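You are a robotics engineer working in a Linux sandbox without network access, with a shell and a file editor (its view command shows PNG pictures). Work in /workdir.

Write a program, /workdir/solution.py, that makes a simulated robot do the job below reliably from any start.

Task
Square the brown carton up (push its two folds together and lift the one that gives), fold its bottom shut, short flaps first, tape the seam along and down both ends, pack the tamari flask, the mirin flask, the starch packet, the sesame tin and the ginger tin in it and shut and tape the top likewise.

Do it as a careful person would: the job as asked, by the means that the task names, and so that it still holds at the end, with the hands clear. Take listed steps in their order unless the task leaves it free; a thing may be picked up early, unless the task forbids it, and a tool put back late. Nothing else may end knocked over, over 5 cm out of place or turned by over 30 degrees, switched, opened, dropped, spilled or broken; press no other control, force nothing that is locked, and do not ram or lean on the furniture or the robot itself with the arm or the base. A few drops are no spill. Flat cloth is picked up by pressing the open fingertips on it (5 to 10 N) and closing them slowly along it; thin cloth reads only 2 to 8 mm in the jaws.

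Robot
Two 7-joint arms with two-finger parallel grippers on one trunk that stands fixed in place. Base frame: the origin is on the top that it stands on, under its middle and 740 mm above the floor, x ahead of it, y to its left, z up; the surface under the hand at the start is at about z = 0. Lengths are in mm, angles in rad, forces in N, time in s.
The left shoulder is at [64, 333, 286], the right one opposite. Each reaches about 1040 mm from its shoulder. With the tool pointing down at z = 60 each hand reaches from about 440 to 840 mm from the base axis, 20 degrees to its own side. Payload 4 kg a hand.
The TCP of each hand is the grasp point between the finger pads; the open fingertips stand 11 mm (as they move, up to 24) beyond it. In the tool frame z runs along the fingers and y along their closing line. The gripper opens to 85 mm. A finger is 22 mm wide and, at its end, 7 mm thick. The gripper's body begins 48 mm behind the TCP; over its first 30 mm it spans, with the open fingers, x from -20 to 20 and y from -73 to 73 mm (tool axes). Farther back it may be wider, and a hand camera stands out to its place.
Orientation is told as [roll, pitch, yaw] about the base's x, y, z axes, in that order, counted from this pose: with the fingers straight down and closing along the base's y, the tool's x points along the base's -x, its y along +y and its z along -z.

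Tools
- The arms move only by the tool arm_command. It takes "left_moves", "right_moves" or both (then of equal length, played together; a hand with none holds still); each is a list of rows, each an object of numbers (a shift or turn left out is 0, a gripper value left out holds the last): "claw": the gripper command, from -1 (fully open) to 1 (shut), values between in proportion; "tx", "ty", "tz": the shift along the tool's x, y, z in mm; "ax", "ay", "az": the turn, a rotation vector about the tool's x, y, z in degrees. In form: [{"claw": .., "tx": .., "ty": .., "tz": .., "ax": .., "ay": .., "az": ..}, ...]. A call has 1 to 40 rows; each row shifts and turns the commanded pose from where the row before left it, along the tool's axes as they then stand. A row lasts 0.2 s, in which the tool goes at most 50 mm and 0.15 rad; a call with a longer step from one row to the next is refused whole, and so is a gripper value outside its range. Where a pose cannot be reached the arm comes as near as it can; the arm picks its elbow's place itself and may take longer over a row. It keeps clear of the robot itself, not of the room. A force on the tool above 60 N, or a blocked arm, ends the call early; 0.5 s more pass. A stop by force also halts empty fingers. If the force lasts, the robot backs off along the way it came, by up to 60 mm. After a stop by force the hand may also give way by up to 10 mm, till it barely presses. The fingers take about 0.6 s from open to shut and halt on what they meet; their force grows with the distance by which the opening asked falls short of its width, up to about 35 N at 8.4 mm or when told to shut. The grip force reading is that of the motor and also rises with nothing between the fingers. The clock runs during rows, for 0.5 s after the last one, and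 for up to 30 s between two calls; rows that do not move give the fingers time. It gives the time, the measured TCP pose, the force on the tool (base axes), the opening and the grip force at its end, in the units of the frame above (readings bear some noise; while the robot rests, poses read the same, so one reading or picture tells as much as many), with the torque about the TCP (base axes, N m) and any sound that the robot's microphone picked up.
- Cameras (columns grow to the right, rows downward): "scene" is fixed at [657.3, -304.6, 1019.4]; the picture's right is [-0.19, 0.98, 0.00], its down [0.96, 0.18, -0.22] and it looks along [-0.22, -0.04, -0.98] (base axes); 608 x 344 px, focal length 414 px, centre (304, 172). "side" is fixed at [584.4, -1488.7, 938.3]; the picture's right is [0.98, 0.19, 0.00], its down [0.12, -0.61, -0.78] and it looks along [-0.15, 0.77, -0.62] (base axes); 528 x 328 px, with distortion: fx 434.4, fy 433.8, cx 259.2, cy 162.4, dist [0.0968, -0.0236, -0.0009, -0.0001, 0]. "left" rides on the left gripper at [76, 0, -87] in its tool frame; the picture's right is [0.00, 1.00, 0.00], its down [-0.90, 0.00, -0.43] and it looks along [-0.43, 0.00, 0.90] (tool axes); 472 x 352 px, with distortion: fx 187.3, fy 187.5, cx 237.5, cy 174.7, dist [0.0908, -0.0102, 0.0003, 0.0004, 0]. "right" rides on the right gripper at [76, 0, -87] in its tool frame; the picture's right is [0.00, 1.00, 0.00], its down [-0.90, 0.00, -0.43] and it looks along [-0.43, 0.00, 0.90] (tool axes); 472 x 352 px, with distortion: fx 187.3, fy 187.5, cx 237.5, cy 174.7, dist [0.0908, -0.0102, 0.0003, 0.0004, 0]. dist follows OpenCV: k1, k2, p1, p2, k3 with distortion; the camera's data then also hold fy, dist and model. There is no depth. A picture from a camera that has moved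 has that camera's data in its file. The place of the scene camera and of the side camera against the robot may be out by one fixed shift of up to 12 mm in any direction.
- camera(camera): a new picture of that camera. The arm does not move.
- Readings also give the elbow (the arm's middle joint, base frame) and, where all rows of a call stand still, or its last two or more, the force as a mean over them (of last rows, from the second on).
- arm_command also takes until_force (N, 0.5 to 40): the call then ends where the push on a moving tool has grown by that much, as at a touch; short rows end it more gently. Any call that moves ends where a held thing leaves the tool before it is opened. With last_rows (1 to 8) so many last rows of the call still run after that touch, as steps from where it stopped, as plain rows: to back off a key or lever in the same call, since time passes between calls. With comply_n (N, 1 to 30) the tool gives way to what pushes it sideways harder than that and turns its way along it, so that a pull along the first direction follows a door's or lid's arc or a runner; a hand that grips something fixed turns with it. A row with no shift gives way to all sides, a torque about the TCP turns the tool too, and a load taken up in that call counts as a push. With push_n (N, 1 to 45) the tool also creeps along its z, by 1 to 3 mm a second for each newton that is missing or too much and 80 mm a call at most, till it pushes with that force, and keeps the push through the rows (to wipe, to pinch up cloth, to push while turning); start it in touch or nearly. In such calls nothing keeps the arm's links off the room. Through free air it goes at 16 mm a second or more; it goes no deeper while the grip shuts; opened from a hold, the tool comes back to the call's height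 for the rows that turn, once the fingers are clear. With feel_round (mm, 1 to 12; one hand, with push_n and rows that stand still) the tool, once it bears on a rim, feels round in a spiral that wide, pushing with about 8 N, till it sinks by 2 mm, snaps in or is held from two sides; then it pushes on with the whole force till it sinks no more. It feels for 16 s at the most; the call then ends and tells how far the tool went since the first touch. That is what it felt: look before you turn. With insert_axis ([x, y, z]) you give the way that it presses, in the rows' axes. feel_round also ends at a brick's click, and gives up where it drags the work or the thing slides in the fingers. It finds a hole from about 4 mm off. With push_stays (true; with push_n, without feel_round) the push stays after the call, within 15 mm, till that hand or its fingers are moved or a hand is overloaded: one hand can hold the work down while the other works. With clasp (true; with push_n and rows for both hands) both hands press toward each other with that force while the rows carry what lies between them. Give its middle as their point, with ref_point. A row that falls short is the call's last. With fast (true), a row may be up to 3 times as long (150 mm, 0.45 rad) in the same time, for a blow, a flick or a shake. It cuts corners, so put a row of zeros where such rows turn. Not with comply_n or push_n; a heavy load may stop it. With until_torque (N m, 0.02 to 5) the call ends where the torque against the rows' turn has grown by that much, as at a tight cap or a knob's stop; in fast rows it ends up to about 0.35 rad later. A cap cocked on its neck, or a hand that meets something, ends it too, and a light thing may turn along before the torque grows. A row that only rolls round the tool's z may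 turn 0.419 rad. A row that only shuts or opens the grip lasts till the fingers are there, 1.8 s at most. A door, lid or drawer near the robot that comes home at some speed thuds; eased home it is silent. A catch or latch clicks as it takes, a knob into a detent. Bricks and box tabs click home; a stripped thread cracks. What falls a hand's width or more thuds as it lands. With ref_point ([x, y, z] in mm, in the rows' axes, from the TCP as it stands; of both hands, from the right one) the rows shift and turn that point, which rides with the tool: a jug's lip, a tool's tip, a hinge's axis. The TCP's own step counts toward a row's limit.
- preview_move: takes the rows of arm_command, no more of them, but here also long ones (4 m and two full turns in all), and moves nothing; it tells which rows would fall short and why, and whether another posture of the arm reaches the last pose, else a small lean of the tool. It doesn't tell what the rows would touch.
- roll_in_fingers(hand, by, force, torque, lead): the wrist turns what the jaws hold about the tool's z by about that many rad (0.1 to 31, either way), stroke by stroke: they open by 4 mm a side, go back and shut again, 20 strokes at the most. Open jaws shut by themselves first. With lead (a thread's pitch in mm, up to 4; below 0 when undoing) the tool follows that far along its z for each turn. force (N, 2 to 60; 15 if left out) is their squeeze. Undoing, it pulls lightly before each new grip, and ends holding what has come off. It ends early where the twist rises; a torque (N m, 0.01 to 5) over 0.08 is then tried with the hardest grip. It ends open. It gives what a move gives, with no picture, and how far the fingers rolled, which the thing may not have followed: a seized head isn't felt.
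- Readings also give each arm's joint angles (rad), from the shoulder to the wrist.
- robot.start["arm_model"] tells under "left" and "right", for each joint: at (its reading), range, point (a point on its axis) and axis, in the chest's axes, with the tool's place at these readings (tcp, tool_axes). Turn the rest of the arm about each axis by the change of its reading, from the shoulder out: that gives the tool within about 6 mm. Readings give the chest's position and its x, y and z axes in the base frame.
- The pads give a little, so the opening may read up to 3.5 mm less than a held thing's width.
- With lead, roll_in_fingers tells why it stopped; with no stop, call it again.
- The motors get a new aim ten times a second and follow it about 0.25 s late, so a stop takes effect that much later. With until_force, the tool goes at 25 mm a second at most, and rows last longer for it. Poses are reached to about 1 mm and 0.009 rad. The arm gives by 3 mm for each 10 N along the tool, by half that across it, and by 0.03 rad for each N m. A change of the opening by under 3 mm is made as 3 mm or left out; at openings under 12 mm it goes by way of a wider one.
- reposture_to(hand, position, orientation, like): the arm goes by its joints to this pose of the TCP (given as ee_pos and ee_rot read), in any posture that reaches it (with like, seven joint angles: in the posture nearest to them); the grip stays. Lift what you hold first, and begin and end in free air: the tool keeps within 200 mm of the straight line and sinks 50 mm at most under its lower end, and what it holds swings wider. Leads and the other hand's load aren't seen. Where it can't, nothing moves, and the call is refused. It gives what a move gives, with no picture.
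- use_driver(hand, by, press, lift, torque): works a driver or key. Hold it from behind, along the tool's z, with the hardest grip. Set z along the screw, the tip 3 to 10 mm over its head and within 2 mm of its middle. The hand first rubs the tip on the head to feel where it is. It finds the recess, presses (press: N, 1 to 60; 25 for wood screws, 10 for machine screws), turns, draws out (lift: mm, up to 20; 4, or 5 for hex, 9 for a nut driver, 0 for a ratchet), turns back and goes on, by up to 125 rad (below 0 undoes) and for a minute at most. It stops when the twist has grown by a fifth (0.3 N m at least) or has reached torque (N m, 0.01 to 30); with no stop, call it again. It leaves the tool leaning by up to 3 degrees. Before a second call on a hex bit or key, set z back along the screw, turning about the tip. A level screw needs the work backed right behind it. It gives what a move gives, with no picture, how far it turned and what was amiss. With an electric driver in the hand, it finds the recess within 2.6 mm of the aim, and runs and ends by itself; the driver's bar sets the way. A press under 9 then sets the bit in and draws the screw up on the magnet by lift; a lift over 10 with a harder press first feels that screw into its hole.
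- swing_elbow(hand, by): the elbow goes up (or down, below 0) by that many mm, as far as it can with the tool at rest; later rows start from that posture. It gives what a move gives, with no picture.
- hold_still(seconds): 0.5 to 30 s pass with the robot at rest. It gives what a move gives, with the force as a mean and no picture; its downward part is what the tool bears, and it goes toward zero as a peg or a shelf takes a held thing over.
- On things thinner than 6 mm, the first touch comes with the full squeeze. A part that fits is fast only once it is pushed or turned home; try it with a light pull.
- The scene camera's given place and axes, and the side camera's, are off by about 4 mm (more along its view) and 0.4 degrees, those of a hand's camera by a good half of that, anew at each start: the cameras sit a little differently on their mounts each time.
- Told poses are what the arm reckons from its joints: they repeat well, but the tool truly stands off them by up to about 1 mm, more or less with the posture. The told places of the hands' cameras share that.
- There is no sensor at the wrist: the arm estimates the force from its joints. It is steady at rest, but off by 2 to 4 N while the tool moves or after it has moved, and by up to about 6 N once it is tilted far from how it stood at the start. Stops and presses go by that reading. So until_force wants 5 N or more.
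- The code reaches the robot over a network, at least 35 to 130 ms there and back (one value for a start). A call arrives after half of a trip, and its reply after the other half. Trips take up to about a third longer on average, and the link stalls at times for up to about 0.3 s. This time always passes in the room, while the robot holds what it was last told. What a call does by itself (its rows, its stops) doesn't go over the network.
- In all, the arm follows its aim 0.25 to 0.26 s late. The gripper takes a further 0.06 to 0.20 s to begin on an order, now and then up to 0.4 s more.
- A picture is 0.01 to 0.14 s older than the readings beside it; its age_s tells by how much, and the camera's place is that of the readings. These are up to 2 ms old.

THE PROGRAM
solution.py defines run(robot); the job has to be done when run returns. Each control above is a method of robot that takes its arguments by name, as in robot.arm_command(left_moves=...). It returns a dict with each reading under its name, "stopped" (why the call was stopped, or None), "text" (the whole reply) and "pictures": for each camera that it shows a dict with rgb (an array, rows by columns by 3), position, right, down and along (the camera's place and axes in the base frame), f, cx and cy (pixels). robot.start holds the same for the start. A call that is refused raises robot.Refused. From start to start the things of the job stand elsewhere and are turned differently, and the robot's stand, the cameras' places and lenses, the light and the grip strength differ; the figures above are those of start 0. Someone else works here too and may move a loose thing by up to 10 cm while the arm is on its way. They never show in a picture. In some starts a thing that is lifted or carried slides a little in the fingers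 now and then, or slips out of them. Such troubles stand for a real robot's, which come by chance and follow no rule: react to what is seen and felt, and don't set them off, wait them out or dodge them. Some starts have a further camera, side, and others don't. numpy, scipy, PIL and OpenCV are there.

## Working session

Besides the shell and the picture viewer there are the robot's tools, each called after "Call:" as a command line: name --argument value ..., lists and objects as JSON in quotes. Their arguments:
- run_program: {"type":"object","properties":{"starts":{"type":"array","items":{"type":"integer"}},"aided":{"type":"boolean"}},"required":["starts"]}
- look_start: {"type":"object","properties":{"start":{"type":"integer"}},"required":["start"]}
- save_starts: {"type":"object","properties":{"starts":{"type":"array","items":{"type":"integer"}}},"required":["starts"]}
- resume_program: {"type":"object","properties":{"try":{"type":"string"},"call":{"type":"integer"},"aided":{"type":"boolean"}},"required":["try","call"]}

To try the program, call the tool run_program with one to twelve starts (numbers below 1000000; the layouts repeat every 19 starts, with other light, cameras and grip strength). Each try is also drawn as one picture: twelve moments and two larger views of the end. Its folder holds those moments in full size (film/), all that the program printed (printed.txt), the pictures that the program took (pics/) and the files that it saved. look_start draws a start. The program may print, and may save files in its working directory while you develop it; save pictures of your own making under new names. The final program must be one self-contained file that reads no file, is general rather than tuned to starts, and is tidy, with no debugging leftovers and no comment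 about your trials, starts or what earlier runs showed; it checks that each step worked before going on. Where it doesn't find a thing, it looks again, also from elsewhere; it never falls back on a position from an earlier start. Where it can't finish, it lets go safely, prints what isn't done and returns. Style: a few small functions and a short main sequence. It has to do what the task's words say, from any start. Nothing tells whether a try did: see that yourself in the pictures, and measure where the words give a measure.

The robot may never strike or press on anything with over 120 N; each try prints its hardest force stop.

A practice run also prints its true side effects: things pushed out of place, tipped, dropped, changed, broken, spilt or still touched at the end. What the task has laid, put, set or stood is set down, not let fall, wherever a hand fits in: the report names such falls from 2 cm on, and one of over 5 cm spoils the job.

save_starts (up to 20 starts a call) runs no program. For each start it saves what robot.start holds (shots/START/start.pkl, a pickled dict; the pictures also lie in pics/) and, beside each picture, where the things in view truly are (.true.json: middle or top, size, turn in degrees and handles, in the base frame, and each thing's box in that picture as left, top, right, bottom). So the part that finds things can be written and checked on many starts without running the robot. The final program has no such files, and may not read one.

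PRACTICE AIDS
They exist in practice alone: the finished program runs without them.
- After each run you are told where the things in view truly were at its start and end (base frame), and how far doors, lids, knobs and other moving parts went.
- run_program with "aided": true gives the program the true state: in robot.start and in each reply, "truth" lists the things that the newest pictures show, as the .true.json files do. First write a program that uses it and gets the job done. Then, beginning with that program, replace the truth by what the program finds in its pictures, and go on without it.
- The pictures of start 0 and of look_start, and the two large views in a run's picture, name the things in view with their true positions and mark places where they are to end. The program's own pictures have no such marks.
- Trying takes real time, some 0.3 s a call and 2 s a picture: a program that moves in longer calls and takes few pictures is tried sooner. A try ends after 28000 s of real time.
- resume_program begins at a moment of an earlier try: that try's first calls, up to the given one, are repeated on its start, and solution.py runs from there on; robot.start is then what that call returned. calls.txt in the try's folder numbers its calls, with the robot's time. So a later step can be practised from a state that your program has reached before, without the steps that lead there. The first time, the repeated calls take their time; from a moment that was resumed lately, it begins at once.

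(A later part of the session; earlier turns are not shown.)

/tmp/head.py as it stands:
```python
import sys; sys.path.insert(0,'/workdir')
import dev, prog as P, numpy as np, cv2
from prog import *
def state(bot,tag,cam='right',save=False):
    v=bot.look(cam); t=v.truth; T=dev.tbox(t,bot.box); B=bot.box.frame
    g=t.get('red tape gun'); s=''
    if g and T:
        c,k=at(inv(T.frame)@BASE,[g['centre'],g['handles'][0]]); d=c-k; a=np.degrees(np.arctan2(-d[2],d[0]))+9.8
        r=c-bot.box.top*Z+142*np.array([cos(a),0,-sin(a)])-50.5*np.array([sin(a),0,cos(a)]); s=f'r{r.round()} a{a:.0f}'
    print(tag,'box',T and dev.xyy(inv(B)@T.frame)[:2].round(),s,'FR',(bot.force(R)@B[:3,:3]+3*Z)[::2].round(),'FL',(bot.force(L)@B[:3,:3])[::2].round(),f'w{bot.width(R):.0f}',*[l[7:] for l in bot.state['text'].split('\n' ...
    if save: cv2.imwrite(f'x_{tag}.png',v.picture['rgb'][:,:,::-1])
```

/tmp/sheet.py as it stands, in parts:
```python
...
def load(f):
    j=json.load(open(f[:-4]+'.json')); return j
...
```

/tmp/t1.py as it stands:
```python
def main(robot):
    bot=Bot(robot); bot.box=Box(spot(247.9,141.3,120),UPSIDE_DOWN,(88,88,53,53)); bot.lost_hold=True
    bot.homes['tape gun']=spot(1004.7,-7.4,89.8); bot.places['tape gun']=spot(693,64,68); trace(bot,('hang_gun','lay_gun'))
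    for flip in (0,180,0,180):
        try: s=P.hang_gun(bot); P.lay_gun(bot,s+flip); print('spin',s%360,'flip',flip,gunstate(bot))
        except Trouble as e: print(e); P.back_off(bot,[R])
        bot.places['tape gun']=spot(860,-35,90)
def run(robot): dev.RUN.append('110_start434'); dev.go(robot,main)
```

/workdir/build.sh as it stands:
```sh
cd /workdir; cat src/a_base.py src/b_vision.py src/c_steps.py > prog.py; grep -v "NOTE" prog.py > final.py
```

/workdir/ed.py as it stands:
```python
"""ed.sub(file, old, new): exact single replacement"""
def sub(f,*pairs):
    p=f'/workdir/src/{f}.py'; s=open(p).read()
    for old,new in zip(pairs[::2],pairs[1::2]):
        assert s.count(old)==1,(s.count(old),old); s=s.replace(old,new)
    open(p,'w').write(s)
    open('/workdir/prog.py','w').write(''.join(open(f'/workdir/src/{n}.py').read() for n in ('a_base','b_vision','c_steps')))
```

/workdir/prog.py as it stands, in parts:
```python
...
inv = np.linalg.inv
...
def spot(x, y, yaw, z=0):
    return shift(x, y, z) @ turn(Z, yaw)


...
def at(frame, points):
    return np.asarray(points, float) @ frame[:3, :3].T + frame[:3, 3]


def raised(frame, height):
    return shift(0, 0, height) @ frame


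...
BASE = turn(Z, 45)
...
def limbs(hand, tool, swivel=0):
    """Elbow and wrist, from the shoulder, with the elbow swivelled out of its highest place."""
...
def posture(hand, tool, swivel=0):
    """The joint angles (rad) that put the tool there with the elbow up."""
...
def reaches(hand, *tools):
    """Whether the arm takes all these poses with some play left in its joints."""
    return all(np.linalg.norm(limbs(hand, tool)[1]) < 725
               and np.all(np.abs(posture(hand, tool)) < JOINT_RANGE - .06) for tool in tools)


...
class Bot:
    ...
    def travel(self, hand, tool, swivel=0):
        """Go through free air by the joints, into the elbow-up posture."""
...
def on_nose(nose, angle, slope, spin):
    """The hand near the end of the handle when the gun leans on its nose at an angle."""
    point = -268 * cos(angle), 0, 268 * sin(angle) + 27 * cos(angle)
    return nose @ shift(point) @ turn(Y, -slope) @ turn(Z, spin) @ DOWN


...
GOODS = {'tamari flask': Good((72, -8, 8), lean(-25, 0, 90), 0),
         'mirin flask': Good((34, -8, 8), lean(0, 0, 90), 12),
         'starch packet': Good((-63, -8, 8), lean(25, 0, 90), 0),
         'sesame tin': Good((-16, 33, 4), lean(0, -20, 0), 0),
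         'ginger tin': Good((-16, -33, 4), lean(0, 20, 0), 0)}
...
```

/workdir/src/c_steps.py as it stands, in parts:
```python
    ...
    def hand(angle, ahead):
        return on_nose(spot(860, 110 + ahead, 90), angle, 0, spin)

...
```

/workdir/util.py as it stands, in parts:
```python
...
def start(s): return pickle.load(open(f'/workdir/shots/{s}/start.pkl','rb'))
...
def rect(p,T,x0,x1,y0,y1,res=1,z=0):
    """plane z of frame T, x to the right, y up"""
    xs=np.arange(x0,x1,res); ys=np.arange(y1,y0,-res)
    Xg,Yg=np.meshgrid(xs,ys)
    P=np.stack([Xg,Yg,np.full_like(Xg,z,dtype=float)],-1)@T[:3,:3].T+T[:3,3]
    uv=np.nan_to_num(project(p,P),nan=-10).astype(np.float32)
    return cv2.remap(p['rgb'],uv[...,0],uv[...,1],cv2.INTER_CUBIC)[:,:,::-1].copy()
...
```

Call:
resume_program --try "113_start434" --call 153 --aided true

```text
start 434: the program ran to its end; ended at 474 s after 64 calls; force stops 0; side effects: none; picture: runs/114_start434/film.png
truly, at the start (base frame, mm): brown carton middle [438.0, -588.0, 2.0], turned -59.0 degrees; tamari flask middle [179.0, -423.0, 17.0], turned 146.0 degrees; brown carton inside top [402.0, -610.0, 74.0], turned -59.0 degrees; mirin flask middle [292.0, -426.0, 17.0], turned -53.0 degrees; starch packet middle [363.0, -367.0, 18.0], turned -59.0 degrees; sesame tin middle [287.0, -304.0, 19.0], turned -45.0 degrees; ginger tin middle [490.0, -398.0, 20.0], turned -13.0 degrees; brown carton left top flap middle [490.0, -521.0, 8.0], turned to 0.0 degrees (shut 90.0, open 0.0); brown carton left wall middle [422.0, -563.0, 8.0], turned to 2.0 degrees (shut 90.0, open 0.0); brown carton front top flap middle [509.0, -545.0, 2.0], turned to 0.0 degrees (shut 90.0, open 0.0); brown carton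 left bottom flap middle [354.0, -604.0, 8.0], turned to 0.0 degrees (shut 90.0, open 0.0); brown carton front bottom flap middle [366.0, -632.0, 2.0], turned to 0.0 degrees (shut 90.0, open 0.0); brown carton back top flap middle [582.0, -664.0, 11.0], turned to 0.0 degrees (shut 90.0, open 0.0); brown carton back wall middle [511.0, -708.0, 11.0], turned to 178.0 degrees (shut 90.0, open 0.0); carton leaflet middle [762.0, -354.0, 133.0], turned -41.0 degrees; brown carton back bottom flap middle [439.0, -751.0, 11.0], turned to 0.0 degrees (shut 90.0, open 0.0)
truly, at the end (base frame, mm): brown carton middle [198.0, -53.0, 119.0], turned -108.0 degrees; tamari flask middle [179.0, -423.0, 17.0], turned 146.0 degrees; brown carton inside top [266.0, -76.0, 161.0], turned -108.0 degrees; mirin flask middle [292.0, -426.0, 17.0], turned -53.0 degrees; starch packet middle [363.0, -367.0, 18.0], turned -59.0 degrees; sesame tin middle [287.0, -304.0, 19.0], turned -45.0 degrees; ginger tin middle [481.0, -393.0, 20.0], turned -13.0 degrees; brown carton left bottom flap middle [285.0, -16.0, 164.0], turned to 88.6 degrees (shut 90.0, open 0.0); brown carton front bottom flap middle [225.0, -62.0, 189.0], turned to 53.0 degrees (shut 90.0, open 0.0); brown carton back bottom flap middle [306.0, -95.0, 189.0], turned to 52.9 degrees (shut 90.0, open 0.0); red tape gun middle [691.0, -753.0, 27.0], turned -180.0 degrees; brown carton right bottom flap middle [246.0, -142.0, 164.0], turned to 88.6 degrees (shut 90.0, open 0.0); brown carton back wall middle [333.0, -104.0, 119.0], turned to 92.5 degrees (shut 90.0, open 0.0); brown carton left top flap middle [298.0, 18.0, 39.0], turned to -1.0 degrees (shut 90.0, open 0.0); brown carton right wall middle [233.0, -176.0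, 119.0], turned to 87.5 degrees (shut 90.0, open 0.0); brown carton front top flap middle [199.0, -54.0, 35.0], turned to 1.5 degrees (shut 90.0, open 0.0)
truly, parts that move: brown carton left top flap turns from 90 (shut) to 0 (open) degrees: 0 at the start, -1 to 0 on the way, -1 at the end; brown carton left wall turns from 90 (shut) to 0 (open) degrees: 2 at the start, 2 to 2 on the way, 2 at the end; brown carton front top flap turns from 90 (shut) to 0 (open) degrees: 0 at the start, 0 to 1.5 on the way, 1.5 at the end; brown carton left bottom flap turns from 90 (shut) to 0 (open) degrees: 0 at the start, 0 to 88.6 on the way, 88.6 at the end; brown carton front bottom flap turns from 90 (shut) to 0 (open) degrees: 0 at the start, 0 to 90.3 on the way, 53 at the end; brown carton back top flap turns from 90 (shut) to 0 (open) degrees: 0 at the start, 0 to 1.9 on the way, 0.5 at the end; brown carton back wall turns from 90 (shut) to 0 (open) degrees: 178 at the start, 90.4 to 178 on the way, 92.5 at the end; brown carton back bottom flap turns from 90 (shut) to 0 (open) degrees: 0 at the start, 0 to 90.2 on the way, 52.9 at the end
the right arm finds no way
#17 back_off:735 stopped in row 16 (right hand): the force on the tool changed by as much as was asked; the commanded pose now lies on the row's line, as far along as the tool got
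the tape gun lies out of reach
#30 back_off:745 out of reach
the tape gun lies out of reach
#41 back_off:745 out of reach
the tape gun lies out of reach
#52 back_off:745 out of reach
done
```

```bash
cd /workdir; cat runs/114_start434/log.txt | cut -c1-170 | head -50; cat dev.py
```

```text
#1 401s close_in:699 R[682. -22. 285.] e0 F[-0.6 -0.4 -0.7] w85.1 
   #2 close_in:700 locate q0.57 tape gun [ 57. -12.]  [693.4  63.8  68.8] err [-0.2  1.  -0.2] 
#3 404s hang_gun:1069 R[666. -54. 267.] e0 F[ 1.6 -0.1  1.5] w85.1 
#4 405s hang_gun:1070 R[666. -55.  97.] e0 F[1.1 0.  0.8] w50.5 
        gun-hand [ 29. 118. -68.] d 139.0 tilt 0
#6 409s hang_gun:1071 R[666. -55.  27.] e1 F[1.3 0.5 0.3] w50.5 
        gun-hand [ 28. 118.   2.] d 122.0 tilt 0
#8 410s hang_gun:1072 R[666. -55.  27.] e1 F[1.7 0.3 0.1] w22.0 
        gun-hand [ 28. 118.   2.] d 122.0 tilt 0
#10 415s hang_gun:1074 R[698.  27. 269.] e1 F[-0.   0.1 -0.1] w22.0 
        gun-hand [   4.   60. -119.] d 134.0 tilt 72
#12 417s hang_gun:1075 R[698.  27. 269.] e1 F[1.8 0.6 1.6] w22.0 
        gun-hand [   4.   60. -119.] d 134.0 tilt 72
#14 419s hang_gun:1077 R[697.  26. 349.] e1 F[-0.6  2.3 -4.6] w22.0 
        gun-hand [ -12.   16. -131.] d 132.0 tilt 98
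#16 422s lay_gun:1086 R[840. -20. 350.] e0 F[-0.   2.  -2.1] w22.0 
lay_gun:1087 TROUBLE a move was refused: it found no way there; nothing moved
lay_gun:1087 TROUBLE a move was refused: it found no way there; nothing moved
lay_gun:1087 TROUBLE a move was refused: it found no way there; nothing moved
lay_gun:1087 TROUBLE a move was refused: it found no way there; nothing moved
lay_gun:1087 TROUBLE a move was refused: it found no way there; nothing moved
lay_gun:1087 TROUBLE a move was refused: it found no way there; nothing moved
lay_gun:1087 TROUBLE a move was refused: it found no way there; nothing moved
lay_gun:1087 TROUBLE a move was refused: it found no way there; nothing moved
lay_gun:1087 TROUBLE a move was refused: it found no way there; nothing moved
lay_gun:1087 TROUBLE a move was refused: it found no way there; nothing moved
lay_gun:1087 TROUBLE a move was refused: it found no way there; nothing moved
lay_gun:1087 TROUBLE a move was refused: it found no way there; nothing moved
TROUBLE lay_gun:1087 the right arm finds no way
#17 428s back_off:735 R[841. -20. 284.] e0 F[ 2.8  0.4 -0.5] w22.0 stopped in row 16 (right hand): the force on the tool changed by as much as was asked; the commanded po
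#18 429s back_off:741 R[841. -20. 284.] e0 F[1.7 1.7 0.9] w33.4 
#19 431s back_off:745 R[780. -38. 429.] e1 F[1.1 1.9 0.9] w33.4 
#20 438s close_in:699 R[ 860. -123.  285.] e0 F[-0.4  2.3  0.6] w33.4 
   #21 close_in:700 locate q-0.16 tape gun [-49. -16.]  None False 
#22 439s survey:676 R[ 860. -123.  285.] e1 F[-0.6  2.5  0.7] w85.1 
#23 441s survey:681 R[ 925. -123.  358.] e0 F[ 0.9 -1.2  0.3] w85.1 
#25 443s survey:681 R[905. -58. 288.] e0 F[0.9 1.3 2.7] w85.1 
   #26 survey:684 locate q0.20 tape gun [-47.  20.]  [1019.6  -43.1 -134.5] err [ 0.5 -1.6  0.5] 
#27 446s close_in:699 R[914. -92. 245.] e0 F[-0.8  1.8 -0.1] w85.1 
   #28 close_in:700 locate q0.17 tape gun [-44.  17.]  [1019.   -43.3 -134.8] err [ 1.  -1.8  0.2] 
TROUBLE hang_gun:1065 the tape gun lies out of reach
#29 447s back_off:741 R[914. -92. 245.] e0 F[-0.9  1.9 -0.3] w85.1 
#30 449s back_off:745 R[915. -96. 297.] e0 F[1.8 0.2 2.9] w85.1 out of reach
TROUBLE back_off:745 out of reach
#31 452s close_in:699 R[ 860. -123.  286.] e0 F[-1.1  1.6  1.2] w85.1 
   #32 close_in:700 locate q-0.18 tape gun [-51. -18.]  None False 
#33 453s survey:676 R[ 860. -123.  285.] e0 F[-1.3  1.5  1.2] w85.1 
#34 455s survey:681 R[ 925. -122.  359.] e0 F[-0.2  2.2  0.4] w85.1 
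#36 456s survey:681 R[906. -58. 288.] e0 F[0.7 1.3 0.5] w85.1 
   #37 survey:684 locate q0.21 tape gun [-46.  21.]  [1019.5  -42.6 -134.4] err [ 0.2 -2.   0.6] 
"""logging, and the true state in place of chosen seeing functions"""
import sys, pickle, os, numpy as np, cv2, traceback
import prog as P
from prog import *
import util
np.set_printoptions(precision=1,suppress=True,linewidth=250)
WATCH={}; RUN=[]; N=[0]; LOG=[None]; BOT=[None]
Bot.force=lambda s,h: BASE[:3,:3]@s.state[h+'_force']
def log(*a):
    print(*a,file=LOG[0],flush=True)
def where():
    f=[l for l in traceback.extract_stack() if l.filename.endswith('prog.py') and l.name not in ('call','move','go','grip','grip_both','travel','look','run','<listcomp>','feel','close_on_flap','roll','follow','reposture','find_carton','<lambda>')]
    return f'{f[-1].name}:{f[-1].lineno}' if f else ''
def xyy(F): return None if F is None else np.array([F[0,3],F[1,3],np.degrees(np.arctan2(F[1,0],F[0,0]))])
def tframe(t,name):
    if name=='carton':
        c=t.get('brown carton inside')
        return c and BASE@spot(*c['top'][:2],c['yaw'])@shift(70,42,0)
    c=t.get('red tape gun' if name=='tape gun' else name)
    return c and BASE@spot(*c['centre'][:2],c['yaw'])
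def merged(views):
    t={}
    for v in views: t.update(v.truth)
    return t
def tbox(t,box):
    expected,top,flaps=box[:3]
    c=t.get('brown carton inside')
    if not c: return None
    y0=xyy(expected)[2]; F=spot(*at(BASE,c['top'])[:2],y0+(c['yaw']+45-y0+90)%180-90); a=list(flaps); known=[0]*4
    for n,v in t.items():
        if n.endswith('flap'):
            p=at(inv(F)@BASE,v['pivot'])
            if p[2]>top-20: i=(0 if p[0]>0 else 1) if abs(p[0])>80 else (2 if p[1]>0 else 3); a[i]=v['now']; known[i]=1
    b=box._replace(frame=F,flaps=tuple(a)); tbox.known=known; return b
def rough_gun(p):
    im=util.rect(p,inv(BASE),850,1300,-250,250,res=2,z=54).astype(float); b,g,r=im.transpose(2,0,1)
    m=((r>1.45*g)&(abs(g-b)<.22*r)&(r>90)).astype(np.uint8); d=cv2.distanceTransform(m,cv2.DIST_L2,3); i,j=np.unravel_index(d.argmax(),d.shape)
    return spot(850+2*j+10,250-2*i-38,90)
def t_search_table(views,names):
    t=merged(views); o={n:tframe(t,n) for n in names}
    if 'tape gun' in names and o['tape gun'] is None: o['tape gun']=rough_gun(views[0].picture)
    return {n:f for n,f in o.items() if f is not None}
def t_locate(views,name,*a): return tframe(merged(views),name)
def t_locate_held_gun(view,expected):
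    t=view.truth.get('red tape gun')
    if not t: return None
    tool=expected@GUN_GRASP; return tool@inv(t_gun_grasp(view,tool))
def t_locate_box(views,expected): return tbox(merged(views),expected)
def gun_hand(x,z,a): return shift(x,-17,z)@turn(Y,-a)@DOWN
def t_gun_grasp(view,tool):
    t=view.truth.get('red tape gun')
    if not t: return GUN_GRASP
    c,k=at(inv(tool)@BASE,[t['centre'],t['handles'][0]]); d=c-k; a=np.degrees(np.arctan2(d[2],d[0])); e=-at(gun_hand(0,0,a),c); return gun_hand(e[0],e[2]+29,a)
def t_is_taped(*a): return True
def t_is_inside(*a): return True
def brief(r):
    if isinstance(r,dict): return {k:brief(v) for k,v in r.items()}
    if isinstance(r,Box): return f'{xyy(r.frame)} {np.round(r.flaps)}'
    if isinstance(r,np.ndarray) and r.shape==(4,4): return f'{xyy(r)}' if abs(r[2,2]-1)<1e-6 else f'{r[:3,3]} a{np.degrees(np.arctan2(r[0,2],-r[2,2])):.1f}'
    return r
def carton(t):
    c=t.get('brown carton')
    return '' if not c else f"[{at(BASE,c['centre'])} yaw {c['yaw']+45} tilt {c['tilt']} "+' '.join(''.join(w[0] for w in n.split()[2:])+'=%.0f'%v['now'] for n,v in sorted(t.items()) if 'now' in v and 'carton' in n)+']'
def t_slide_in_jaws(view,look,tool,grasp):
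    t=view.truth.get(BOT[0].carrying)
    return t and at(inv(tool)@BASE,t['centre'])-at(inv(grasp),[0,0,look.size[2]/2])
SEE=('locate','locate_box','locate_held_gun','is_taped','slide_in_jaws')
def plain(a):
    if isinstance(a,P.View): return dict(picture=a.picture,truth=a.truth,camera=a.name,hands=a.hands,mount=a.mount)
    if isinstance(a,Box): return dict(box=tuple(a))
    if isinstance(a,Look): return BOT[0].carrying
    return [plain(x) for x in a] if isinstance(a,list) else a
def install(truthful=SEE):
    if hasattr(P,'_orig'): return
    P._orig=1; LOG[0]=open('log.txt','w'); os.makedirs('see',exist_ok=True)
    call=Bot.call
    def logged(s,control,**k):
        BOT[0]=s; w=where()
        try: r=call(s,control,**k)
        except Trouble as e: log(w,'TROUBLE',e); raise
        hs=[h for h in HANDS if h+'_moves' in k or k.get('hand')==h]; st=s.state; N[0]+=1
        log(f"#{N[0]} {st['t']:.0f}s {w}",*[f"{h[0].upper()}{s.tool(h)[:3,3].round()} e{gap(s.tool(h),s.goal[h])[0]*(control=='arm_command'):.0f} F{s.force(h)} w{s.width(h):.1f}" for h in hs],*[l for l in st['text'].split('\n') if l.startswith('heard')],r or '')
        if r: print(f"#{N[0]}",w,r)
        if w.split(':')[0] in WATCH and control=='arm_command':
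            v=s.look(WATCH[w.split(':')[0]]); cv2.imwrite(f'w{N[0]-1:03d}.png',v.picture['rgb'][:,:,::-1]); log('        ',carton(v.truth))
        pickle.dump({k:v for k,v in st.items() if k!='pictures'},open('end.state','wb'))
        return r
    Bot.call=logged
    def look(s,camera):
        r=s.robot.camera(camera=camera); N[0]+=1; hs=[(s.tool(h),s.width(h)) for h in HANDS]; v=P.View(r['pictures'][camera],hs,s.mounts.get(camera,0)); v.hands=hs; v.mount=s.mounts.get(camera,0)
        v.picture=r['pictures'][camera]; v.truth={t['name']:t for t in r.get('truth',[])}; v.name=camera; v.jaws=s.width(camera) if camera in HANDS else None; return v
    Bot.look=look
    init=Bot.__init__
    def init2(s,robot):
        if RUN:
            real=P.mount_error,P.View; P.mount_error=P.View=lambda *a:0; robot.start['pictures']={L:0,R:0,**robot.start.get('pictures',{})}
            init(s,robot); P.mount_error,P.View=real; s.mounts=pickle.load(open(f'/workdir/runs/{RUN[0]}/mounts.pkl','rb'))
        else: init(s,robot); log('   mounts',*s.mounts.values(),np.round(P.NOTE[-2:],2)*100)
        pickle.dump(s.mounts,open('mounts.pkl','wb'))
    Bot.__init__=init2
    def wrap(name):
        own=getattr(P,name,None); true=globals()['t_'+name]
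        def f(*a):
            pre=a[:1] if name=='locate' else (); a=a[len(pre):]
            w=where(); views=a[0] if isinstance(a[0],list) else [a[0]]; t=merged(views)
            r=true(*a) if name in truthful else own(*pre,*a)
            pickle.dump(dict(fn=name,where=w,args=[plain(x) for x in a],result=plain(r)),open(f'see/{N[0]:03d}_{name}.pkl','wb'))
            T=true(*a) if t else None; note='q%.2f'%np.ravel(P.NOTE[-1])[0] if name not in truthful and hasattr(P,'NOTE') else ''
            if name=='locate_held_gun': tool=a[1]@GUN_GRASP; o=[g is not None and brief(inv(g)@tool) for g in (r,T)]
            elif name=='locate_box': o=[brief(r),T and r and f'err {xyy(inv(T.frame)@r.frame)} {np.round(np.subtract(r.flaps,T.flaps)*tbox.known)}',carton(t)]
            elif name=='locate': o=[a[1],(P.NOTE[-1][1:]*100).round() if len(P.NOTE[-1])>2 else '',t.get(a[1],{}).get('tilt',''),brief(r),T is not None and r is not None and f'err {xyy(inv(T)@r)}',carton(t) if a[1]=='carton' else '']
            elif name=='slide_in_jaws': o=[BOT[0].carrying,r,np.array(P.NOTE[-1][1:]),'true',T]
            else: o=[np.round(np.multiply(P.NOTE[-3:],100)),r,carton(t)]
            log(f'   #{N[0]} {w} {name}',note,*o)
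            if w.startswith('is_packed') and name=='locate': F=BOT[0].box.frame; log('      ',[(n[:3],at(inv(F)@BASE,t[n]['centre']).round().tolist(),t[n].get('tilt')) for n in GOODS if n in t and np.abs(at(inv(F)@BASE,t[n]['centre'])).max()<110])
            return r
        setattr(P,name,f)
    for n in SEE: wrap(n)
    gained=P.has_gained; cont=P.contents; last=[None]
    def cont2(view,box): last[0]=view; return cont(view,box)
    def gained2(a,b):
        r=gained(a,b); t=last[0].truth; F=BOT[0].box.frame
        log(f'   #{N[0]} {where()} gained {P.NOTE[-1]:.2f}',[(n[:3],at(inv(F)@BASE,t[n]['centre']).round().astype(int).tolist(),t[n].get('tilt')) for n in GOODS if n in t and np.abs(at(inv(F)@BASE,t[n]['centre'])).max()<110]); return r
    P.has_gained,P.contents=gained2,cont2
    def chk(good,complaint):
        if not good: log('TROUBLE',where(),complaint); raise Trouble(complaint)
    P.check=chk
def go(robot,main=None,truthful=()):
    install(truthful)
    try: (main or P.run)(robot); print('done')
    except Trouble as e: w=[f'{l.name}:{l.lineno}' for l in traceback.extract_tb(e.__traceback__) if l.filename.endswith('prog.py')]; print('TROUBLE',e,w); log('TROUBLE',e,w)

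def inject(plan):
    """plan: {thing: path length after which the jaws let it go}"""
    inner=Bot.call
    def drop(s):
        name=s.carrying; del plan[name]; log('DROP',name,where(),s.tool(R)[:3,3].round()); print('DROP',name,where(),s.tool(R)[:3,3].round())
        inner(s,'arm_command',right_moves=[dict(claw=-1.),{},{},{}]); inner(s,'arm_command',right_moves=[dict(claw=1.)])
        s.goal.update({h:s.tool(h) for h in HANDS}); return 'stopped in row 1 (right hand): the held thing left the tool'
    def call(s,control,**k):
        n=s.carrying
        if n in plan and s.tool(R)[2,3]>30 and not any(l.name=='roll' for l in traceback.extract_stack()) and 'push_n' not in k and 'until_force' not in k:
            if control=='arm_command' and 'right_moves' in k and 'left_moves' not in k:
                for i,r in enumerate(k['right_moves']):
                    plan[n]-=np.linalg.norm([r['tx'],r['ty'],r['tz']])
                    if plan[n]<0: inner(s,control,**{**k,'right_moves':k['right_moves'][:i+1]}); return drop(s)
            if control=='reposture_to' and k['hand']==R:
                T=BASE@pose(k['position'],Rotation.from_euler('xyz',k['orientation']).as_matrix())@turn(Y,180); d=gap(s.tool(R),T)[0]
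                if plan[n]<d:
                    G=blend(s.tool(R),T,plan[n]/d); t=inv(BASE)@G@turn(Y,180)
                    inner(s,control,hand=R,position=t[:3,3].tolist(),orientation=Rotation.from_matrix(t[:3,:3]).as_euler('xyz').tolist(),like=posture(R,G).tolist()); return drop(s)
                r=inner(s,control,**k); plan[n]-=d; return r
        return inner(s,control,**k)
    Bot.call=call
```

```bash
cd /workdir; cat > /tmp/c1.py <<'E'
import sys; sys.path.insert(0,'/workdir')
from prog import *
np.set_printoptions(precision=2,suppress=True)
for x,y in ((860,110),(850,80),(840,80),(830,90)):
  for spin in (0,180):
    h=lambda a,ah: on_nose(spot(x,y+ah,90),a,0,spin)
    P=[raised(h(90,-20),55),raised(h(90,-20),25),h(80,-10),h(65,0)]+[h(a,0) for a in range(56,0,-6)]
    print(x,y,spin,reaches(R,*P),round(max(np.linalg.norm(limbs(R,p)[1]) for p in P)),[round(posture(R,p)[6],2) for p in (P[0],P[-1])])
E
python /tmp/c1.py; grep -n "" runs/114_start434/calls.txt | sed -n 150,175p
```

```text
860 110 0 False 735 [np.float64(1.12), np.float64(1.51)]
860 110 180 False 735 [np.float64(-2.02), np.float64(-1.63)]
850 80 0 True 716 [np.float64(1.16), np.float64(1.57)]
850 80 180 True 716 [np.float64(-1.98), np.float64(-1.58)]
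840 80 0 True 708 [np.float64(1.15), np.float64(1.57)]
840 80 180 True 708 [np.float64(-1.99), np.float64(-1.58)]
830 90 0 True 704 [np.float64(1.13), np.float64(1.55)]
830 90 180 True 704 [np.float64(-2.01), np.float64(-1.59)]
150:150 393.1 s reposture_to
151:151 393.3 s camera
152:152 399.8 s reposture_to
153:153 399.9 s camera
154:154 400.8 s reposture_to
155:155 400.9 s camera
156:156 403.7 s reposture_to
157:157 405.1 s arm_command
158:158 405.2 s camera
159:159 408.7 s arm_command
160:160 408.8 s camera
161:161 410.1 s arm_command
162:162 410.2 s camera
163:163 415.4 s arm_command
164:164 415.6 s camera
165:165 416.6 s arm_command
166:166 416.7 s camera
167:167 418.6 s arm_command
168:168 418.7 s camera
169:169 422.5 s reposture_to
170:170 427.7 s arm_command
171:171 428.9 s arm_command
172:172 431.2 s arm_command
173:173 437.5 s reposture_to
174:174 437.6 s camera
175:175 439.0 s arm_command
```

```bash
cd /workdir; cat > e_tmp.py <<'E'
from ed import sub
sub('c_steps','on_nose(spot(860, 110 + ahead, 90), angle, 0, spin)','on_nose(spot(850, 80 + ahead, 90), angle, 0, spin)',
'bot.travel(R, raised(hand(90, -20), 80))','bot.travel(R, raised(hand(90, -20), 55))')
E
python e_tmp.py; sh build.sh; sed -i 's/spot(860,-35,90)/spot(850,-65,90)/' /tmp/t1.py; cat /tmp/head.py /tmp/t2.py /tmp/t1.py > solution.py
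```

```text
(no output)
```

Call:
resume_program --try "113_start434" --call 153 --aided true

```text
start 434: the program ran to its end; ended at 604 s after 124 calls; force stops 0; side effects: tape gun on the floor; picture: runs/115_start434/film.png
truly, at the start (base frame, mm): brown carton middle [438.0, -588.0, 2.0], turned -59.0 degrees; tamari flask middle [179.0, -423.0, 17.0], turned 146.0 degrees; brown carton inside top [402.0, -610.0, 74.0], turned -59.0 degrees; mirin flask middle [292.0, -426.0, 17.0], turned -53.0 degrees; starch packet middle [363.0, -367.0, 18.0], turned -59.0 degrees; sesame tin middle [287.0, -304.0, 19.0], turned -45.0 degrees; ginger tin middle [490.0, -398.0, 20.0], turned -13.0 degrees; brown carton left top flap middle [490.0, -521.0, 8.0], turned to 0.0 degrees (shut 90.0, open 0.0); brown carton left wall middle [422.0, -563.0, 8.0], turned to 2.0 degrees (shut 90.0, open 0.0); brown carton front top flap middle [509.0, -545.0, 2.0], turned to 0.0 degrees (shut 90.0, open 0.0); brown carton left bottom flap middle [354.0, -604.0, 8.0], turned to 0.0 degrees (shut 90.0, open 0.0); brown carton front bottom flap middle [366.0, -632.0, 2.0], turned to 0.0 degrees (shut 90.0, open 0.0); brown carton back top flap middle [582.0, -664.0, 11.0], turned to 0.0 degrees (shut 90.0, open 0.0); brown carton back wall middle [511.0, -708.0, 11.0], turned to 178.0 degrees (shut 90.0, open 0.0); carton leaflet middle [762.0, -354.0, 133.0], turned -41.0 degrees; brown carton back bottom flap middle [439.0, -751.0, 11.0], turned to 0.0 degrees (shut 90.0, open 0.0)
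truly, at the end (base frame, mm): brown carton middle [198.0, -53.0, 119.0], turned -108.0 degrees; tamari flask middle [179.0, -423.0, 17.0], turned 146.0 degrees; brown carton inside top [266.0, -76.0, 161.0], turned -108.0 degrees; mirin flask middle [292.0, -426.0, 17.0], turned -53.0 degrees; starch packet middle [363.0, -367.0, 18.0], turned -59.0 degrees; sesame tin middle [287.0, -304.0, 19.0], turned -45.0 degrees; ginger tin middle [482.0, -393.0, 20.0], turned -12.0 degrees; brown carton left bottom flap middle [285.0, -16.0, 164.0], turned to 88.6 degrees (shut 90.0, open 0.0); brown carton front bottom flap middle [225.0, -62.0, 189.0], turned to 53.0 degrees (shut 90.0, open 0.0); brown carton back bottom flap middle [306.0, -95.0, 189.0], turned to 52.9 degrees (shut 90.0, open 0.0); brown carton left wall middle [298.0, 18.0, 119.0], turned to 87.5 degrees (shut 90.0, open 0.0); brown carton right bottom flap middle [246.0, -142.0, 164.0], turned to 88.6 degrees (shut 90.0, open 0.0); brown carton back wall middle [333.0, -104.0, 119.0], turned to 92.5 degrees (shut 90.0, open 0.0); brown carton left top flap middle [298.0, 18.0, 39.0], turned to -1.0 degrees (shut 90.0, open 0.0); brown carton right wall middle [233.0, -176.0, 119.0], turned to 87.5 degrees (shut 90.0, open 0.0); brown carton back top flap middle [332.0, -104.0, 35.0], turned to 0.5 degrees (shut 90.0, open 0.0)
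truly, parts that move: brown carton left top flap turns from 90 (shut) to 0 (open) degrees: 0 at the start, -1 to 0 on the way, -1 at the end; brown carton left wall turns from 90 (shut) to 0 (open) degrees: 2 at the start, 2 to 87.5 on the way, 87.5 at the end; brown carton front top flap turns from 90 (shut) to 0 (open) degrees: 0 at the start, 0 to 1.5 on the way, 1.5 at the end; brown carton left bottom flap turns from 90 (shut) to 0 (open) degrees: 0 at the start, 0 to 88.6 on the way, 88.6 at the end; brown carton front bottom flap turns from 90 (shut) to 0 (open) degrees: 0 at the start, 0 to 53 on the way, 53 at the end; brown carton back top flap turns from 90 (shut) to 0 (open) degrees: 0 at the start, 0 to 0.5 on the way, 0.5 at the end; brown carton back wall turns from 90 (shut) to 0 (open) degrees: 178 at the start, 92.5 to 178 on the way, 92.5 at the end; brown carton back bottom flap turns from 90 (shut) to 0 (open) degrees: 0 at the start, 0 to 52.9 on the way, 52.9 at the end
#18 lay_gun:1088 stopped in row 14 (right hand): the held thing left the tool; the commanded pose is now the measured one
stopped in row 14 (right hand): the held thing left the tool; the commanded pose is now the measured one
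spin 180 flip 180 ([867.0, -62.0, 27.0], 90.0, 176)
spin 180 flip 0 None
cannot find the tape gun
#124 back_off:745 out of reach
done
```

```bash
cd /workdir; grep -v '^lay_gun.*TROUBLE' runs/115_start434/log.txt | cut -c1-130 | head -100
```

```text
#1 401s close_in:699 R[682. -23. 285.] e0 F[-0.6 -0.4 -0.7] w85.1 
   #2 close_in:700 locate q0.57 tape gun [ 57. -11.]  [693.7  64.1  68.9] err [ 0.1  0.8 -0.1] 
#3 404s hang_gun:1069 R[666. -54. 266.] e0 F[ 1.1 -0.4  1.4] w85.1 
#4 405s hang_gun:1070 R[666. -54.  96.] e1 F[ 0.6 -0.3  0.8] w50.5 
        gun-hand [ 28. 118. -68.] d 139.0 tilt 0
#6 409s hang_gun:1071 R[667. -54.  26.] e1 F[1.1 0.8 0. ] w50.5 
        gun-hand [ 28. 118.   3.] d 121.0 tilt 0
#8 410s hang_gun:1072 R[667. -54.  27.] e1 F[1.4 0.8 0.2] w22.0 
        gun-hand [ 28. 118.   2.] d 121.0 tilt 0
#10 415s hang_gun:1074 R[698.  26. 269.] e1 F[0.6 0.  0.4] w22.0 
        gun-hand [   5.   60. -119.] d 133.0 tilt 72
#12 417s hang_gun:1075 R[698.  26. 269.] e1 F[1.8 0.8 1.7] w22.0 
        gun-hand [   5.   60. -119.] d 134.0 tilt 72
#14 418s hang_gun:1077 R[698.  27. 349.] e0 F[ 0.7  1.1 -4.4] w22.0 
        gun-hand [ -14.   11. -131.] d 132.0 tilt 100
#16 422s lay_gun:1086 R[840. -20. 349.] e0 F[ 0.1  2.5 -2.4] w22.0 
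#17 427s lay_gun:1087 R[851.  60. 323.] e0 F[ 2.   0.1 -2.7] w22.0 
#18 431s lay_gun:1088 R[850.   0. 262.] e0 F[ 2.1 -0.1  1.7] w0.0 stopped in row 14 (right hand): the held thing left the tool; th
TROUBLE lay_gun:1088 stopped in row 14 (right hand): the held thing left the tool; the commanded pose is now the measured one
#19 432s back_off:741 R[850.   0. 262.] e0 F[2.1 1.  2. ] w12.2 
#20 434s back_off:745 R[790. -19. 409.] e0 F[1.  1.7 1.3] w12.2 
#21 436s close_in:699 R[ 850. -154.  285.] e0 F[-0.6  0.6  2. ] w12.2 
   #22 close_in:700 locate q-0.45 tape gun [-45. -49.]  None False 
#23 438s survey:676 R[ 850. -153.  285.] e0 F[-1.4  0.1  3. ] w84.7 
#24 440s survey:681 R[ 925. -122.  359.] e0 F[1.8 2.3 2.4] w84.7 
#26 442s survey:681 R[905. -57. 288.] e0 F[-0.1  2.1  2.3] w84.7 
   #27 survey:684 locate q0.15 tape gun [-39.  15.]  [819.3 138.2   4.5] err [ 0.4 -0.4  0.5] 
#28 446s close_in:699 R[789.  77. 290.] e0 F[ 0.6  1.1 -0.5] w84.7 
   #29 close_in:700 locate q0.36 tape gun [-42.  36.]  [818.  137.8   3.8] err [-0.9 -0.7 -0.2] 
#30 452s hang_gun:1069 R[697. 147. 267.] e0 F[0.8 0.2 1.1] w84.7 
#31 453s hang_gun:1070 R[697. 147.  97.] e0 F[3.1 1.7 1.1] w50.2 
        gun-hand [122.  -8. -70.] d 140.0 tilt 176
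#33 457s hang_gun:1071 R[697. 147.  27.] e0 F[0.5 1.3 2.5] w50.2 
        gun-hand [121.  -8.   0.] d 122.0 tilt 176
#35 459s hang_gun:1072 R[697. 147.  27.] e0 F[ 1.5 -0.4  2. ] w22.0 
        gun-hand [122.  -9.   0.] d 122.0 tilt 176
#37 464s hang_gun:1074 R[784. 153. 271.] e2 F[-1.5  0.1  3.5] w22.0 
        gun-hand [  67.  -13. -126.] d 143.0 tilt 118
#39 466s hang_gun:1075 R[783. 152. 270.] e2 F[-1.8  0.1  4.5] w22.0 
        gun-hand [  67.  -13. -125.] d 143.0 tilt 118
#41 468s hang_gun:1077 R[783. 153. 349.] e1 F[ 1.6  2.8 -3.2] w22.0 
        gun-hand [  41.  -14. -139.] d 146.0 tilt 104
#43 470s lay_gun:1086 R[840. -20. 351.] e0 F[ 1.5  2.1 -1.4] w22.0 
#44 475s lay_gun:1087 R[850.  60. 323.] e0 F[ 0.6  1.7 -2. ] w22.0 
#45 480s lay_gun:1088 R[850. -34. 254.] e0 F[ 1.7 -0.1  3.8] w22.0 
        gun-hand [  16.   79. -118.] d 143.0 tilt 125
#47 482s lay_gun:1089 R[850. -34. 254.] e1 F[2.3 0.2 3.9] w22.0 
        gun-hand [  16.   80. -117.] d 143.0 tilt 125
#49 489s lay_gun:1090 R[ 850. -188.   36.] e0 F[0.4 1.2 1.3] w22.0 
        gun-hand [ 17. 127.  -7.] d 129.0 tilt 179
#51 490s lay_gun:1092 R[ 850. -188.   35.] e1 F[0.8 0.  0.5] w54.7 
        gun-hand [ 17. 126.  -8.] d 128.0 tilt 176
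#53 492s lay_gun:1093 R[ 850. -188.  136.] e0 F[ 0.5  1.5 -0.3] w84.7 
        gun-hand [  17.  126. -110.] d 168.0 tilt 176
#58 494s close_in:699 R[ 850. -153.  285.] e0 F[0.7 0.8 0.7] w84.7 
   #59 close_in:700 locate q0.37 tape gun [-42.  37.]  [866.2 -62.1  89.5] err [ 0.1  0.7 -0.5] 
#60 496s close_in:699 R[ 866. -151.  285.] e0 F[1.2 2.8 2.1] w84.7 
   #61 close_in:700 locate q0.35 tape gun [-42.  35.]  [866.2 -61.4  89.9] err [ 0.8  0.7 -0.1] 
#62 498s hang_gun:1069 R[ 849. -181.  267.] e0 F[0.4 3.3 0.5] w84.7 
#63 499s hang_gun:1070 R[ 850. -182.   97.] e1 F[ 1.8  1.5 -0.3] w50.2 
        gun-hand [ 17. 120. -70.] d 140.0 tilt 176
#65 503s hang_gun:1071 R[ 849. -182.   27.] e1 F[0.6 1.5 1.6] w50.2 
        gun-hand [ 18. 120.   0.] d 121.0 tilt 176
#67 504s hang_gun:1072 R[ 849. -182.   27.] e1 F[-0.2  1.3  4. ] w22.0 
        gun-hand [ 18. 120.   0.] d 121.0 tilt 176
#69 510s hang_gun:1074 R[850. -95. 269.] e1 F[2.2 0.4 1.4] w22.0 
        gun-hand [  16.   63. -124.] d 140.0 tilt 117
#71 511s hang_gun:1075 R[849. -95. 269.] e1 F[ 2.7 -0.8  1.8] w22.0 
        gun-hand [  16.   64. -124.] d 140.0 tilt 117
#73 514s hang_gun:1077 R[849. -95. 348.] e0 F[ 0.8  1.6 -2.1] w22.0 
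        gun-hand [  17.   46. -132.] d 141.0 tilt 108
#75 520s lay_gun:1086 R[840. -21. 350.] e0 F[ 2.1  0.5 -1.4] w22.0 
#76 525s lay_gun:1087 R[851.  61. 323.] e0 F[ 0.6  1.5 -3.9] w22.0 
#77 529s lay_gun:1088 R[851. -32. 261.] e7 F[1.6 2.2 4.6] w22.0 
        gun-hand [ -14.  -71. -120.] d 140.0 tilt 121
#79 531s lay_gun:1089 R[851. -33. 260.] e6 F[ 2.4 -0.1 -2.4] w22.0 
        gun-hand [ -14.  -70. -119.] d 139.0 tilt 121
#81 538s lay_gun:1090 R[ 852. -188.   41.] e5 F[0.6 1.3 8.8] w22.0 
        gun-hand [ -17. -122.  -38.] d 129.0 tilt 165
#83 540s lay_gun:1092 R[ 851. -188.   41.] e5 F[1.8 0.4 1.9] w54.7 heard: thud 
#86 542s lay_gun:1093 R[ 850. -188.  135.] e1 F[-0.1  1.3  1.7] w84.7 
#92 553s close_in:699 R[ 850. -154.  284.] e0 F[ 2.  -0.6  0.7] w84.7 
   #93 close_in:700 locate q-0.46 tape gun [-61. -46.]  None False 
#94 554s survey:676 R[ 850. -154.  284.] e1 F[ 1.8 -0.7  0.4] w84.7 
#95 557s survey:681 R[ 925. -122.  360.] e0 F[0.1 1.5 1. ] w84.7 
#97 558s survey:681 R[905. -58. 289.] e0 F[0.6 2.3 1.3] w84.7 
   #98 survey:684 locate q-0.47 tape gun [-51. -47.]  None False 
#99 562s survey:681 R[908.  -2. 361.] e0 F[-1.3  1.   1.2] w84.7 
#101 564s survey:681 R[ 915. -150.  298.] e0 F[2.5 1.9 1.5] w84.7 
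   #102 survey:684 locate q-0.47 tape gun [-52. -47.]  None False 
#103 571s survey:681 R[ 462. -142.  363.] e0 F[0.4 0.1 0.5] w84.7 
#105 573s survey:681 R[605. -62. 367.] e0 F[1.  0.1 2.8] w84.7 
   #106 survey:684 locate q-0.41 tape gun [-47. -41.]  None False 
#107 579s survey:681 R[363.  48. 363.] e0 F[2.1 1.1 0.4] w84.7 
#109 581s survey:681 R[505. 128. 367.] e0 F[1.5 0.9 1.4] w84.7 
   #110 survey:684 locate q-0.42 tape gun [-54. -42.]  None False 
#111 587s survey:681 R[ 703. -173.  363.] e0 F[0.1 2.5 2. ] w84.7 
#113 590s survey:681 R[845. -92. 367.] e0 F[0.6 1.7 1.8] w84.7 
   #114 survey:684 locate q-0.37 tape gun [-48. -37.]  None False 
#115 593s survey:681 R[ 925. -121.  358.] e0 F[2.  1.8 0.4] w84.7 
```

```bash
cd /workdir; diff src_v2/c_steps.py src/c_steps.py; diff src_v2/b_vision.py src/b_vision.py; diff src_v2/a_base.py src/a_base.py
```

```text
6c6,7
< CARTON_AREA, GUN_AREA, GOODS_AREA = shift(800, -50, 0), shift(1030, 0, 0), shift(560, -20, 0)
---
> CARTON_AREA, GUN_AREA = shift(800, -50, 0), shift(1030, 0, 0)
> GOODS_AREA, WORK_AREA = shift(560, -20, 0), shift(460, 170, 0)
23c24
<     rounds += [(area, first, 340, 0) for area in (GOODS_AREA, CARTON_AREA) if area is not usual]
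---
>     rounds += [(area, first, 340, 0) for area in (GOODS_AREA, WORK_AREA, CARTON_AREA) if area is not usual]
140,147c141,147
<     def straddle(flat, roll, width, press, y=-25):
<         """The hand rolled about its holding fingertip, which stands at y on the carton."""
<         def tool(x, roll):
<             hand = aim([0, -width / 2, tip(width)], -Z, x=X)
<             return flat @ shift(x, y, 13 - press) @ turn(X, -roll) @ hand
< 
<         reached = (x for x in (60, 35, 10) if reaches(R, raised(tool(x, -5), 60), tool(x, 55)))
<         return tool(next(reached, -10), roll)
---
>     def tool(flat, x, roll, width=85, press=0, y=-25):
>         """The hand rolled about its holding fingertip, which stands at x and y on the carton."""
>         return flat @ shift(x, y, 13 - press) @ turn(X, -roll) @ aim([0, -width / 2, tip(width)], -Z, x=X)
> 
>     def straddle(flat, *stance):
>         reached = (x for x in (60, 35, 10) if reaches(R, raised(tool(flat, x, -5), 60), tool(flat, x, 55)))
>         return tool(flat, next(reached, -10), *stance)
336,338c336,338
< def hold_seam(bot):
<     for z in (1, -5):
<         bot.go(L, on_seam(bot.box, -55, 0, z, 65), 65, step=8, wait=2)
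---
> def hold_seam(bot, box, heights=(1, -5)):
>     for z in heights:
>         bot.go(L, on_seam(box, -55, 0, z, 65), 65, step=8, wait=2)
362c362
<     hold_seam(bot)
---
>     hold_seam(bot, box)
371c371
<     hold_seam(bot)
---
>     hold_seam(bot, bot.box)
388,393c388,407
< def right_gun(bot):
<     """Let an overturned gun swing from the end of its handle, and lay it down on its plate."""
<     def on_nose(nose, angle, slope=0):
<         """The hand at the end of the handle when the gun leans on its nose at an angle."""
<         point = -275 * cos(angle), 0, 27 + 275 * sin(angle)
<         return nose @ shift(point) @ turn(Y, -slope) @ turn(Z, spin) @ DOWN
---
> def is_overturned(bot):
>     return bot.looks['tape gun'] is not LOOKS['tape gun'][0]
> 
> 
> def on_nose(nose, angle, slope, spin):
>     """The hand near the end of the handle when the gun leans on its nose at an angle."""
>     point = -268 * cos(angle), 0, 268 * sin(angle) + 27 * cos(angle)
>     return nose @ shift(point) @ turn(Y, -slope) @ turn(Z, spin) @ DOWN
> 
> 
> def hang_gun(bot):
>     """Lift a fallen gun so that it swings from its handle; gives the hand's spin for laying it."""
>     def lift(slope, spin):
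>         nose = gun @ shift(148, 17 if is_overturned(bot) else -17, 0)
>         return [on_nose(nose @ shift(-135 * share, 0, 0), 80 * share, slope * (1 - share), spin)
>                 for share in np.linspace(0, 1, 10)]
> 
>     def room(choice):
>         carton = bot.box.frame, (208, 148, bot.box.top + 70 * cos(min(np.abs(bot.box.flaps))))
>         return min(10, clearance(R, lift(*choice)[0], 50, [carton, BACK_OF_TABLE]))
396c410
<         return toward_shoulder(watch(at(frame, [-40, 0, 300]), frame[:3, 3], Y, 15))
---
>         return toward_shoulder(watch(at(frame, [-40, 0, 390]), frame[:3, 3], Y, 15))
398,403c412,421
<     nose = close_in(bot, 'overturned gun', hover) @ shift(145, 17, 0)
<     spin = 0 if reaches(R, nose @ shift(-275, 0, 100) @ DOWN) else 180
<     del bot.places['overturned gun']
<     bot.travel(R, raised(on_nose(nose, 0), 110))
<     bot.go(R, raised(on_nose(nose, 0), 30), 55)
<     bot.feel(R, on_nose(nose, 0))
---
>     gun = close_in(bot, 'tape gun', hover)
>     choices = [(slope, spin) for slope in (0, 25, -25, 50) for spin in (0, 180)
>                if reaches(R, *lift(slope, spin))]
>     check(choices, 'the tape gun lies out of reach')
>     slope, spin = max(choices, key=room)
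>     grasp, *path = lift(slope, spin)
>     del bot.places['tape gun']
>     bot.travel(R, toward_shoulder(raised(backed(grasp, 70), 170)))
>     bot.go(R, backed(grasp, 70), 50)
>     bot.feel(R, grasp)
405,407c423,424
<     bot.carrying = 'overturned gun'
<     bot.go(R, [on_nose(nose @ shift(-1.5 * angle, 0, 0), angle) for angle in range(10, 91, 10)], step=15)
<     bot.go(R, raised(bot.goal[R], 45), step=15, wait=4)
---
>     bot.carrying = 'fallen gun'
>     bot.go(R, path, step=15)
410c427,435
<     nose, spin = spot(860, 110, 90), 180 - spin
---
>     bot.go(R, raised(bot.goal[R], 80), step=15)
>     return spin + 180 * is_overturned(bot)
> 
> 
> def lay_gun(bot, spin):
>     """Lay the hanging gun on its plate in the open, dragging its nose so that it leans the right way."""
>     def hand(angle, ahead):
>         return on_nose(spot(850, 80 + ahead, 90), angle, 0, spin)
> 
412,413c437,438
<     bot.go(R, raised(on_nose(nose, 50, 50), 70))
<     bot.go(R, on_nose(nose, 50, 50), step=15)
---
>     bot.travel(R, raised(hand(90, -20), 55))
>     bot.go(R, [raised(hand(90, -20), 25), hand(80, -10), hand(65, 0)], step=8)
415c440
<     bot.go(R, [on_nose(nose, angle, angle) for angle in range(44, 0, -5)], step=12)
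---
>     bot.go(R, [hand(angle, 0) for angle in range(56, 0, -6)], step=12)
422c447
<     """Where the gun lies; one that a fall has overturned is righted first."""
---
>     """Where the gun lies; one that has fallen over or among other things is laid ready first."""
424,428c449,453
<         try:
<             survey(bot, 'tape gun')
<         except Trouble:
<             right_gun(bot)
<             survey(bot, 'tape gun')
---
>         survey(bot, 'tape gun')
>     if is_overturned(bot) or bot.places['tape gun'][0, 3] < 760:
>         lay_gun(bot, hang_gun(bot))
>         survey(bot, 'tape gun')
>         check(not is_overturned(bot), 'the tape gun lies overturned')
431a457,463
> def clear_up(bot):
>     """Get the gun out of the way if it has fallen."""
>     if 'tape gun' in bot.homes and 'tape gun' not in bot.places:
>         find_gun(bot)
>         find_box(bot)
> 
> 
541a574
>     clear_up(bot)
547c580
<     pressing = bot.goal[L]
---
>     held = bot.box
550c583
<     bot.go(L, pressing)  # any stop of the other hand lets this one go slack
---
>     hold_seam(bot, held, [-6])  # any stop of the other hand lets this one go slack
589a623
>     retry(clear_up, bot)
202,205c202,205
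<                               (disc(142, -50.5, 11.5), 55, (45, 45, 45)))],
<          'overturned gun': [painted(14, .8, .85, (oblong(-150, -40, 8, 28), 38, RED),
<                                     (disc(36.5, -9.5, 54), 54, TAPE), (disc(36.5, -9.5, 38), 54, RED),
<                                     ([(-41, -20), (64, -21), (148, 52), (-41, 35)], 58, (220, 220, 220)))]}
---
>                               (disc(142, -50.5, 11.5), 55, (45, 45, 45))),
>                       painted(14, .8, .85, (oblong(-150, -40, 8, 28), 38, RED),
>                               (disc(36.5, -9.5, 54), 54, TAPE), (disc(36.5, -9.5, 38), 54, RED),
>                               ([(-41, -20), (64, -21), (148, 52), (-41, 35)], 58, (220, 220, 220)))]}
```

```bash
cd /workdir; cat > /tmp/c2.py <<'E'
import sys,glob,json,pickle; sys.path.insert(0,'/workdir')
from prog import *
import util
mx=[]
for d in sorted(glob.glob('shots/*'))[:40]:
    t={}
    for f in glob.glob(d+'/pics/*.true.json'):
        j=json.load(open(f)); j=j if isinstance(j,list) else j.get('things',j)
        for x in j: t[x['name']]=x
    g=[at(BASE,t[n]['centre']) for n in GOODS if n in t]
    if g: mx.append(np.array(g)[np.argmax(np.array(g)[:,0])][:2].round().tolist())
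print(sorted(mx)[-8:])
s=pickle.load(open(sorted(glob.glob('shots/*'))[0]+'/start.pkl','rb'))
p=s['pictures']['scene']; im=util.rect(p,inv(BASE),100,1200,-400,350,res=2,z=0)
for y in (-300,-250,-200): cv2.line(im,(0,(350-y)//2),(20,(350-y)//2),(0,0,255),1)
cv2.imwrite('v/a.png',im)
E
python /tmp/c2.py
```

```text
[[648.0, 134.0], [653.0, 105.0], [656.0, 25.0], [658.0, 71.0], [663.0, 35.0], [713.0, 117.0], [724.0, 113.0], [732.0, 45.0]]
```

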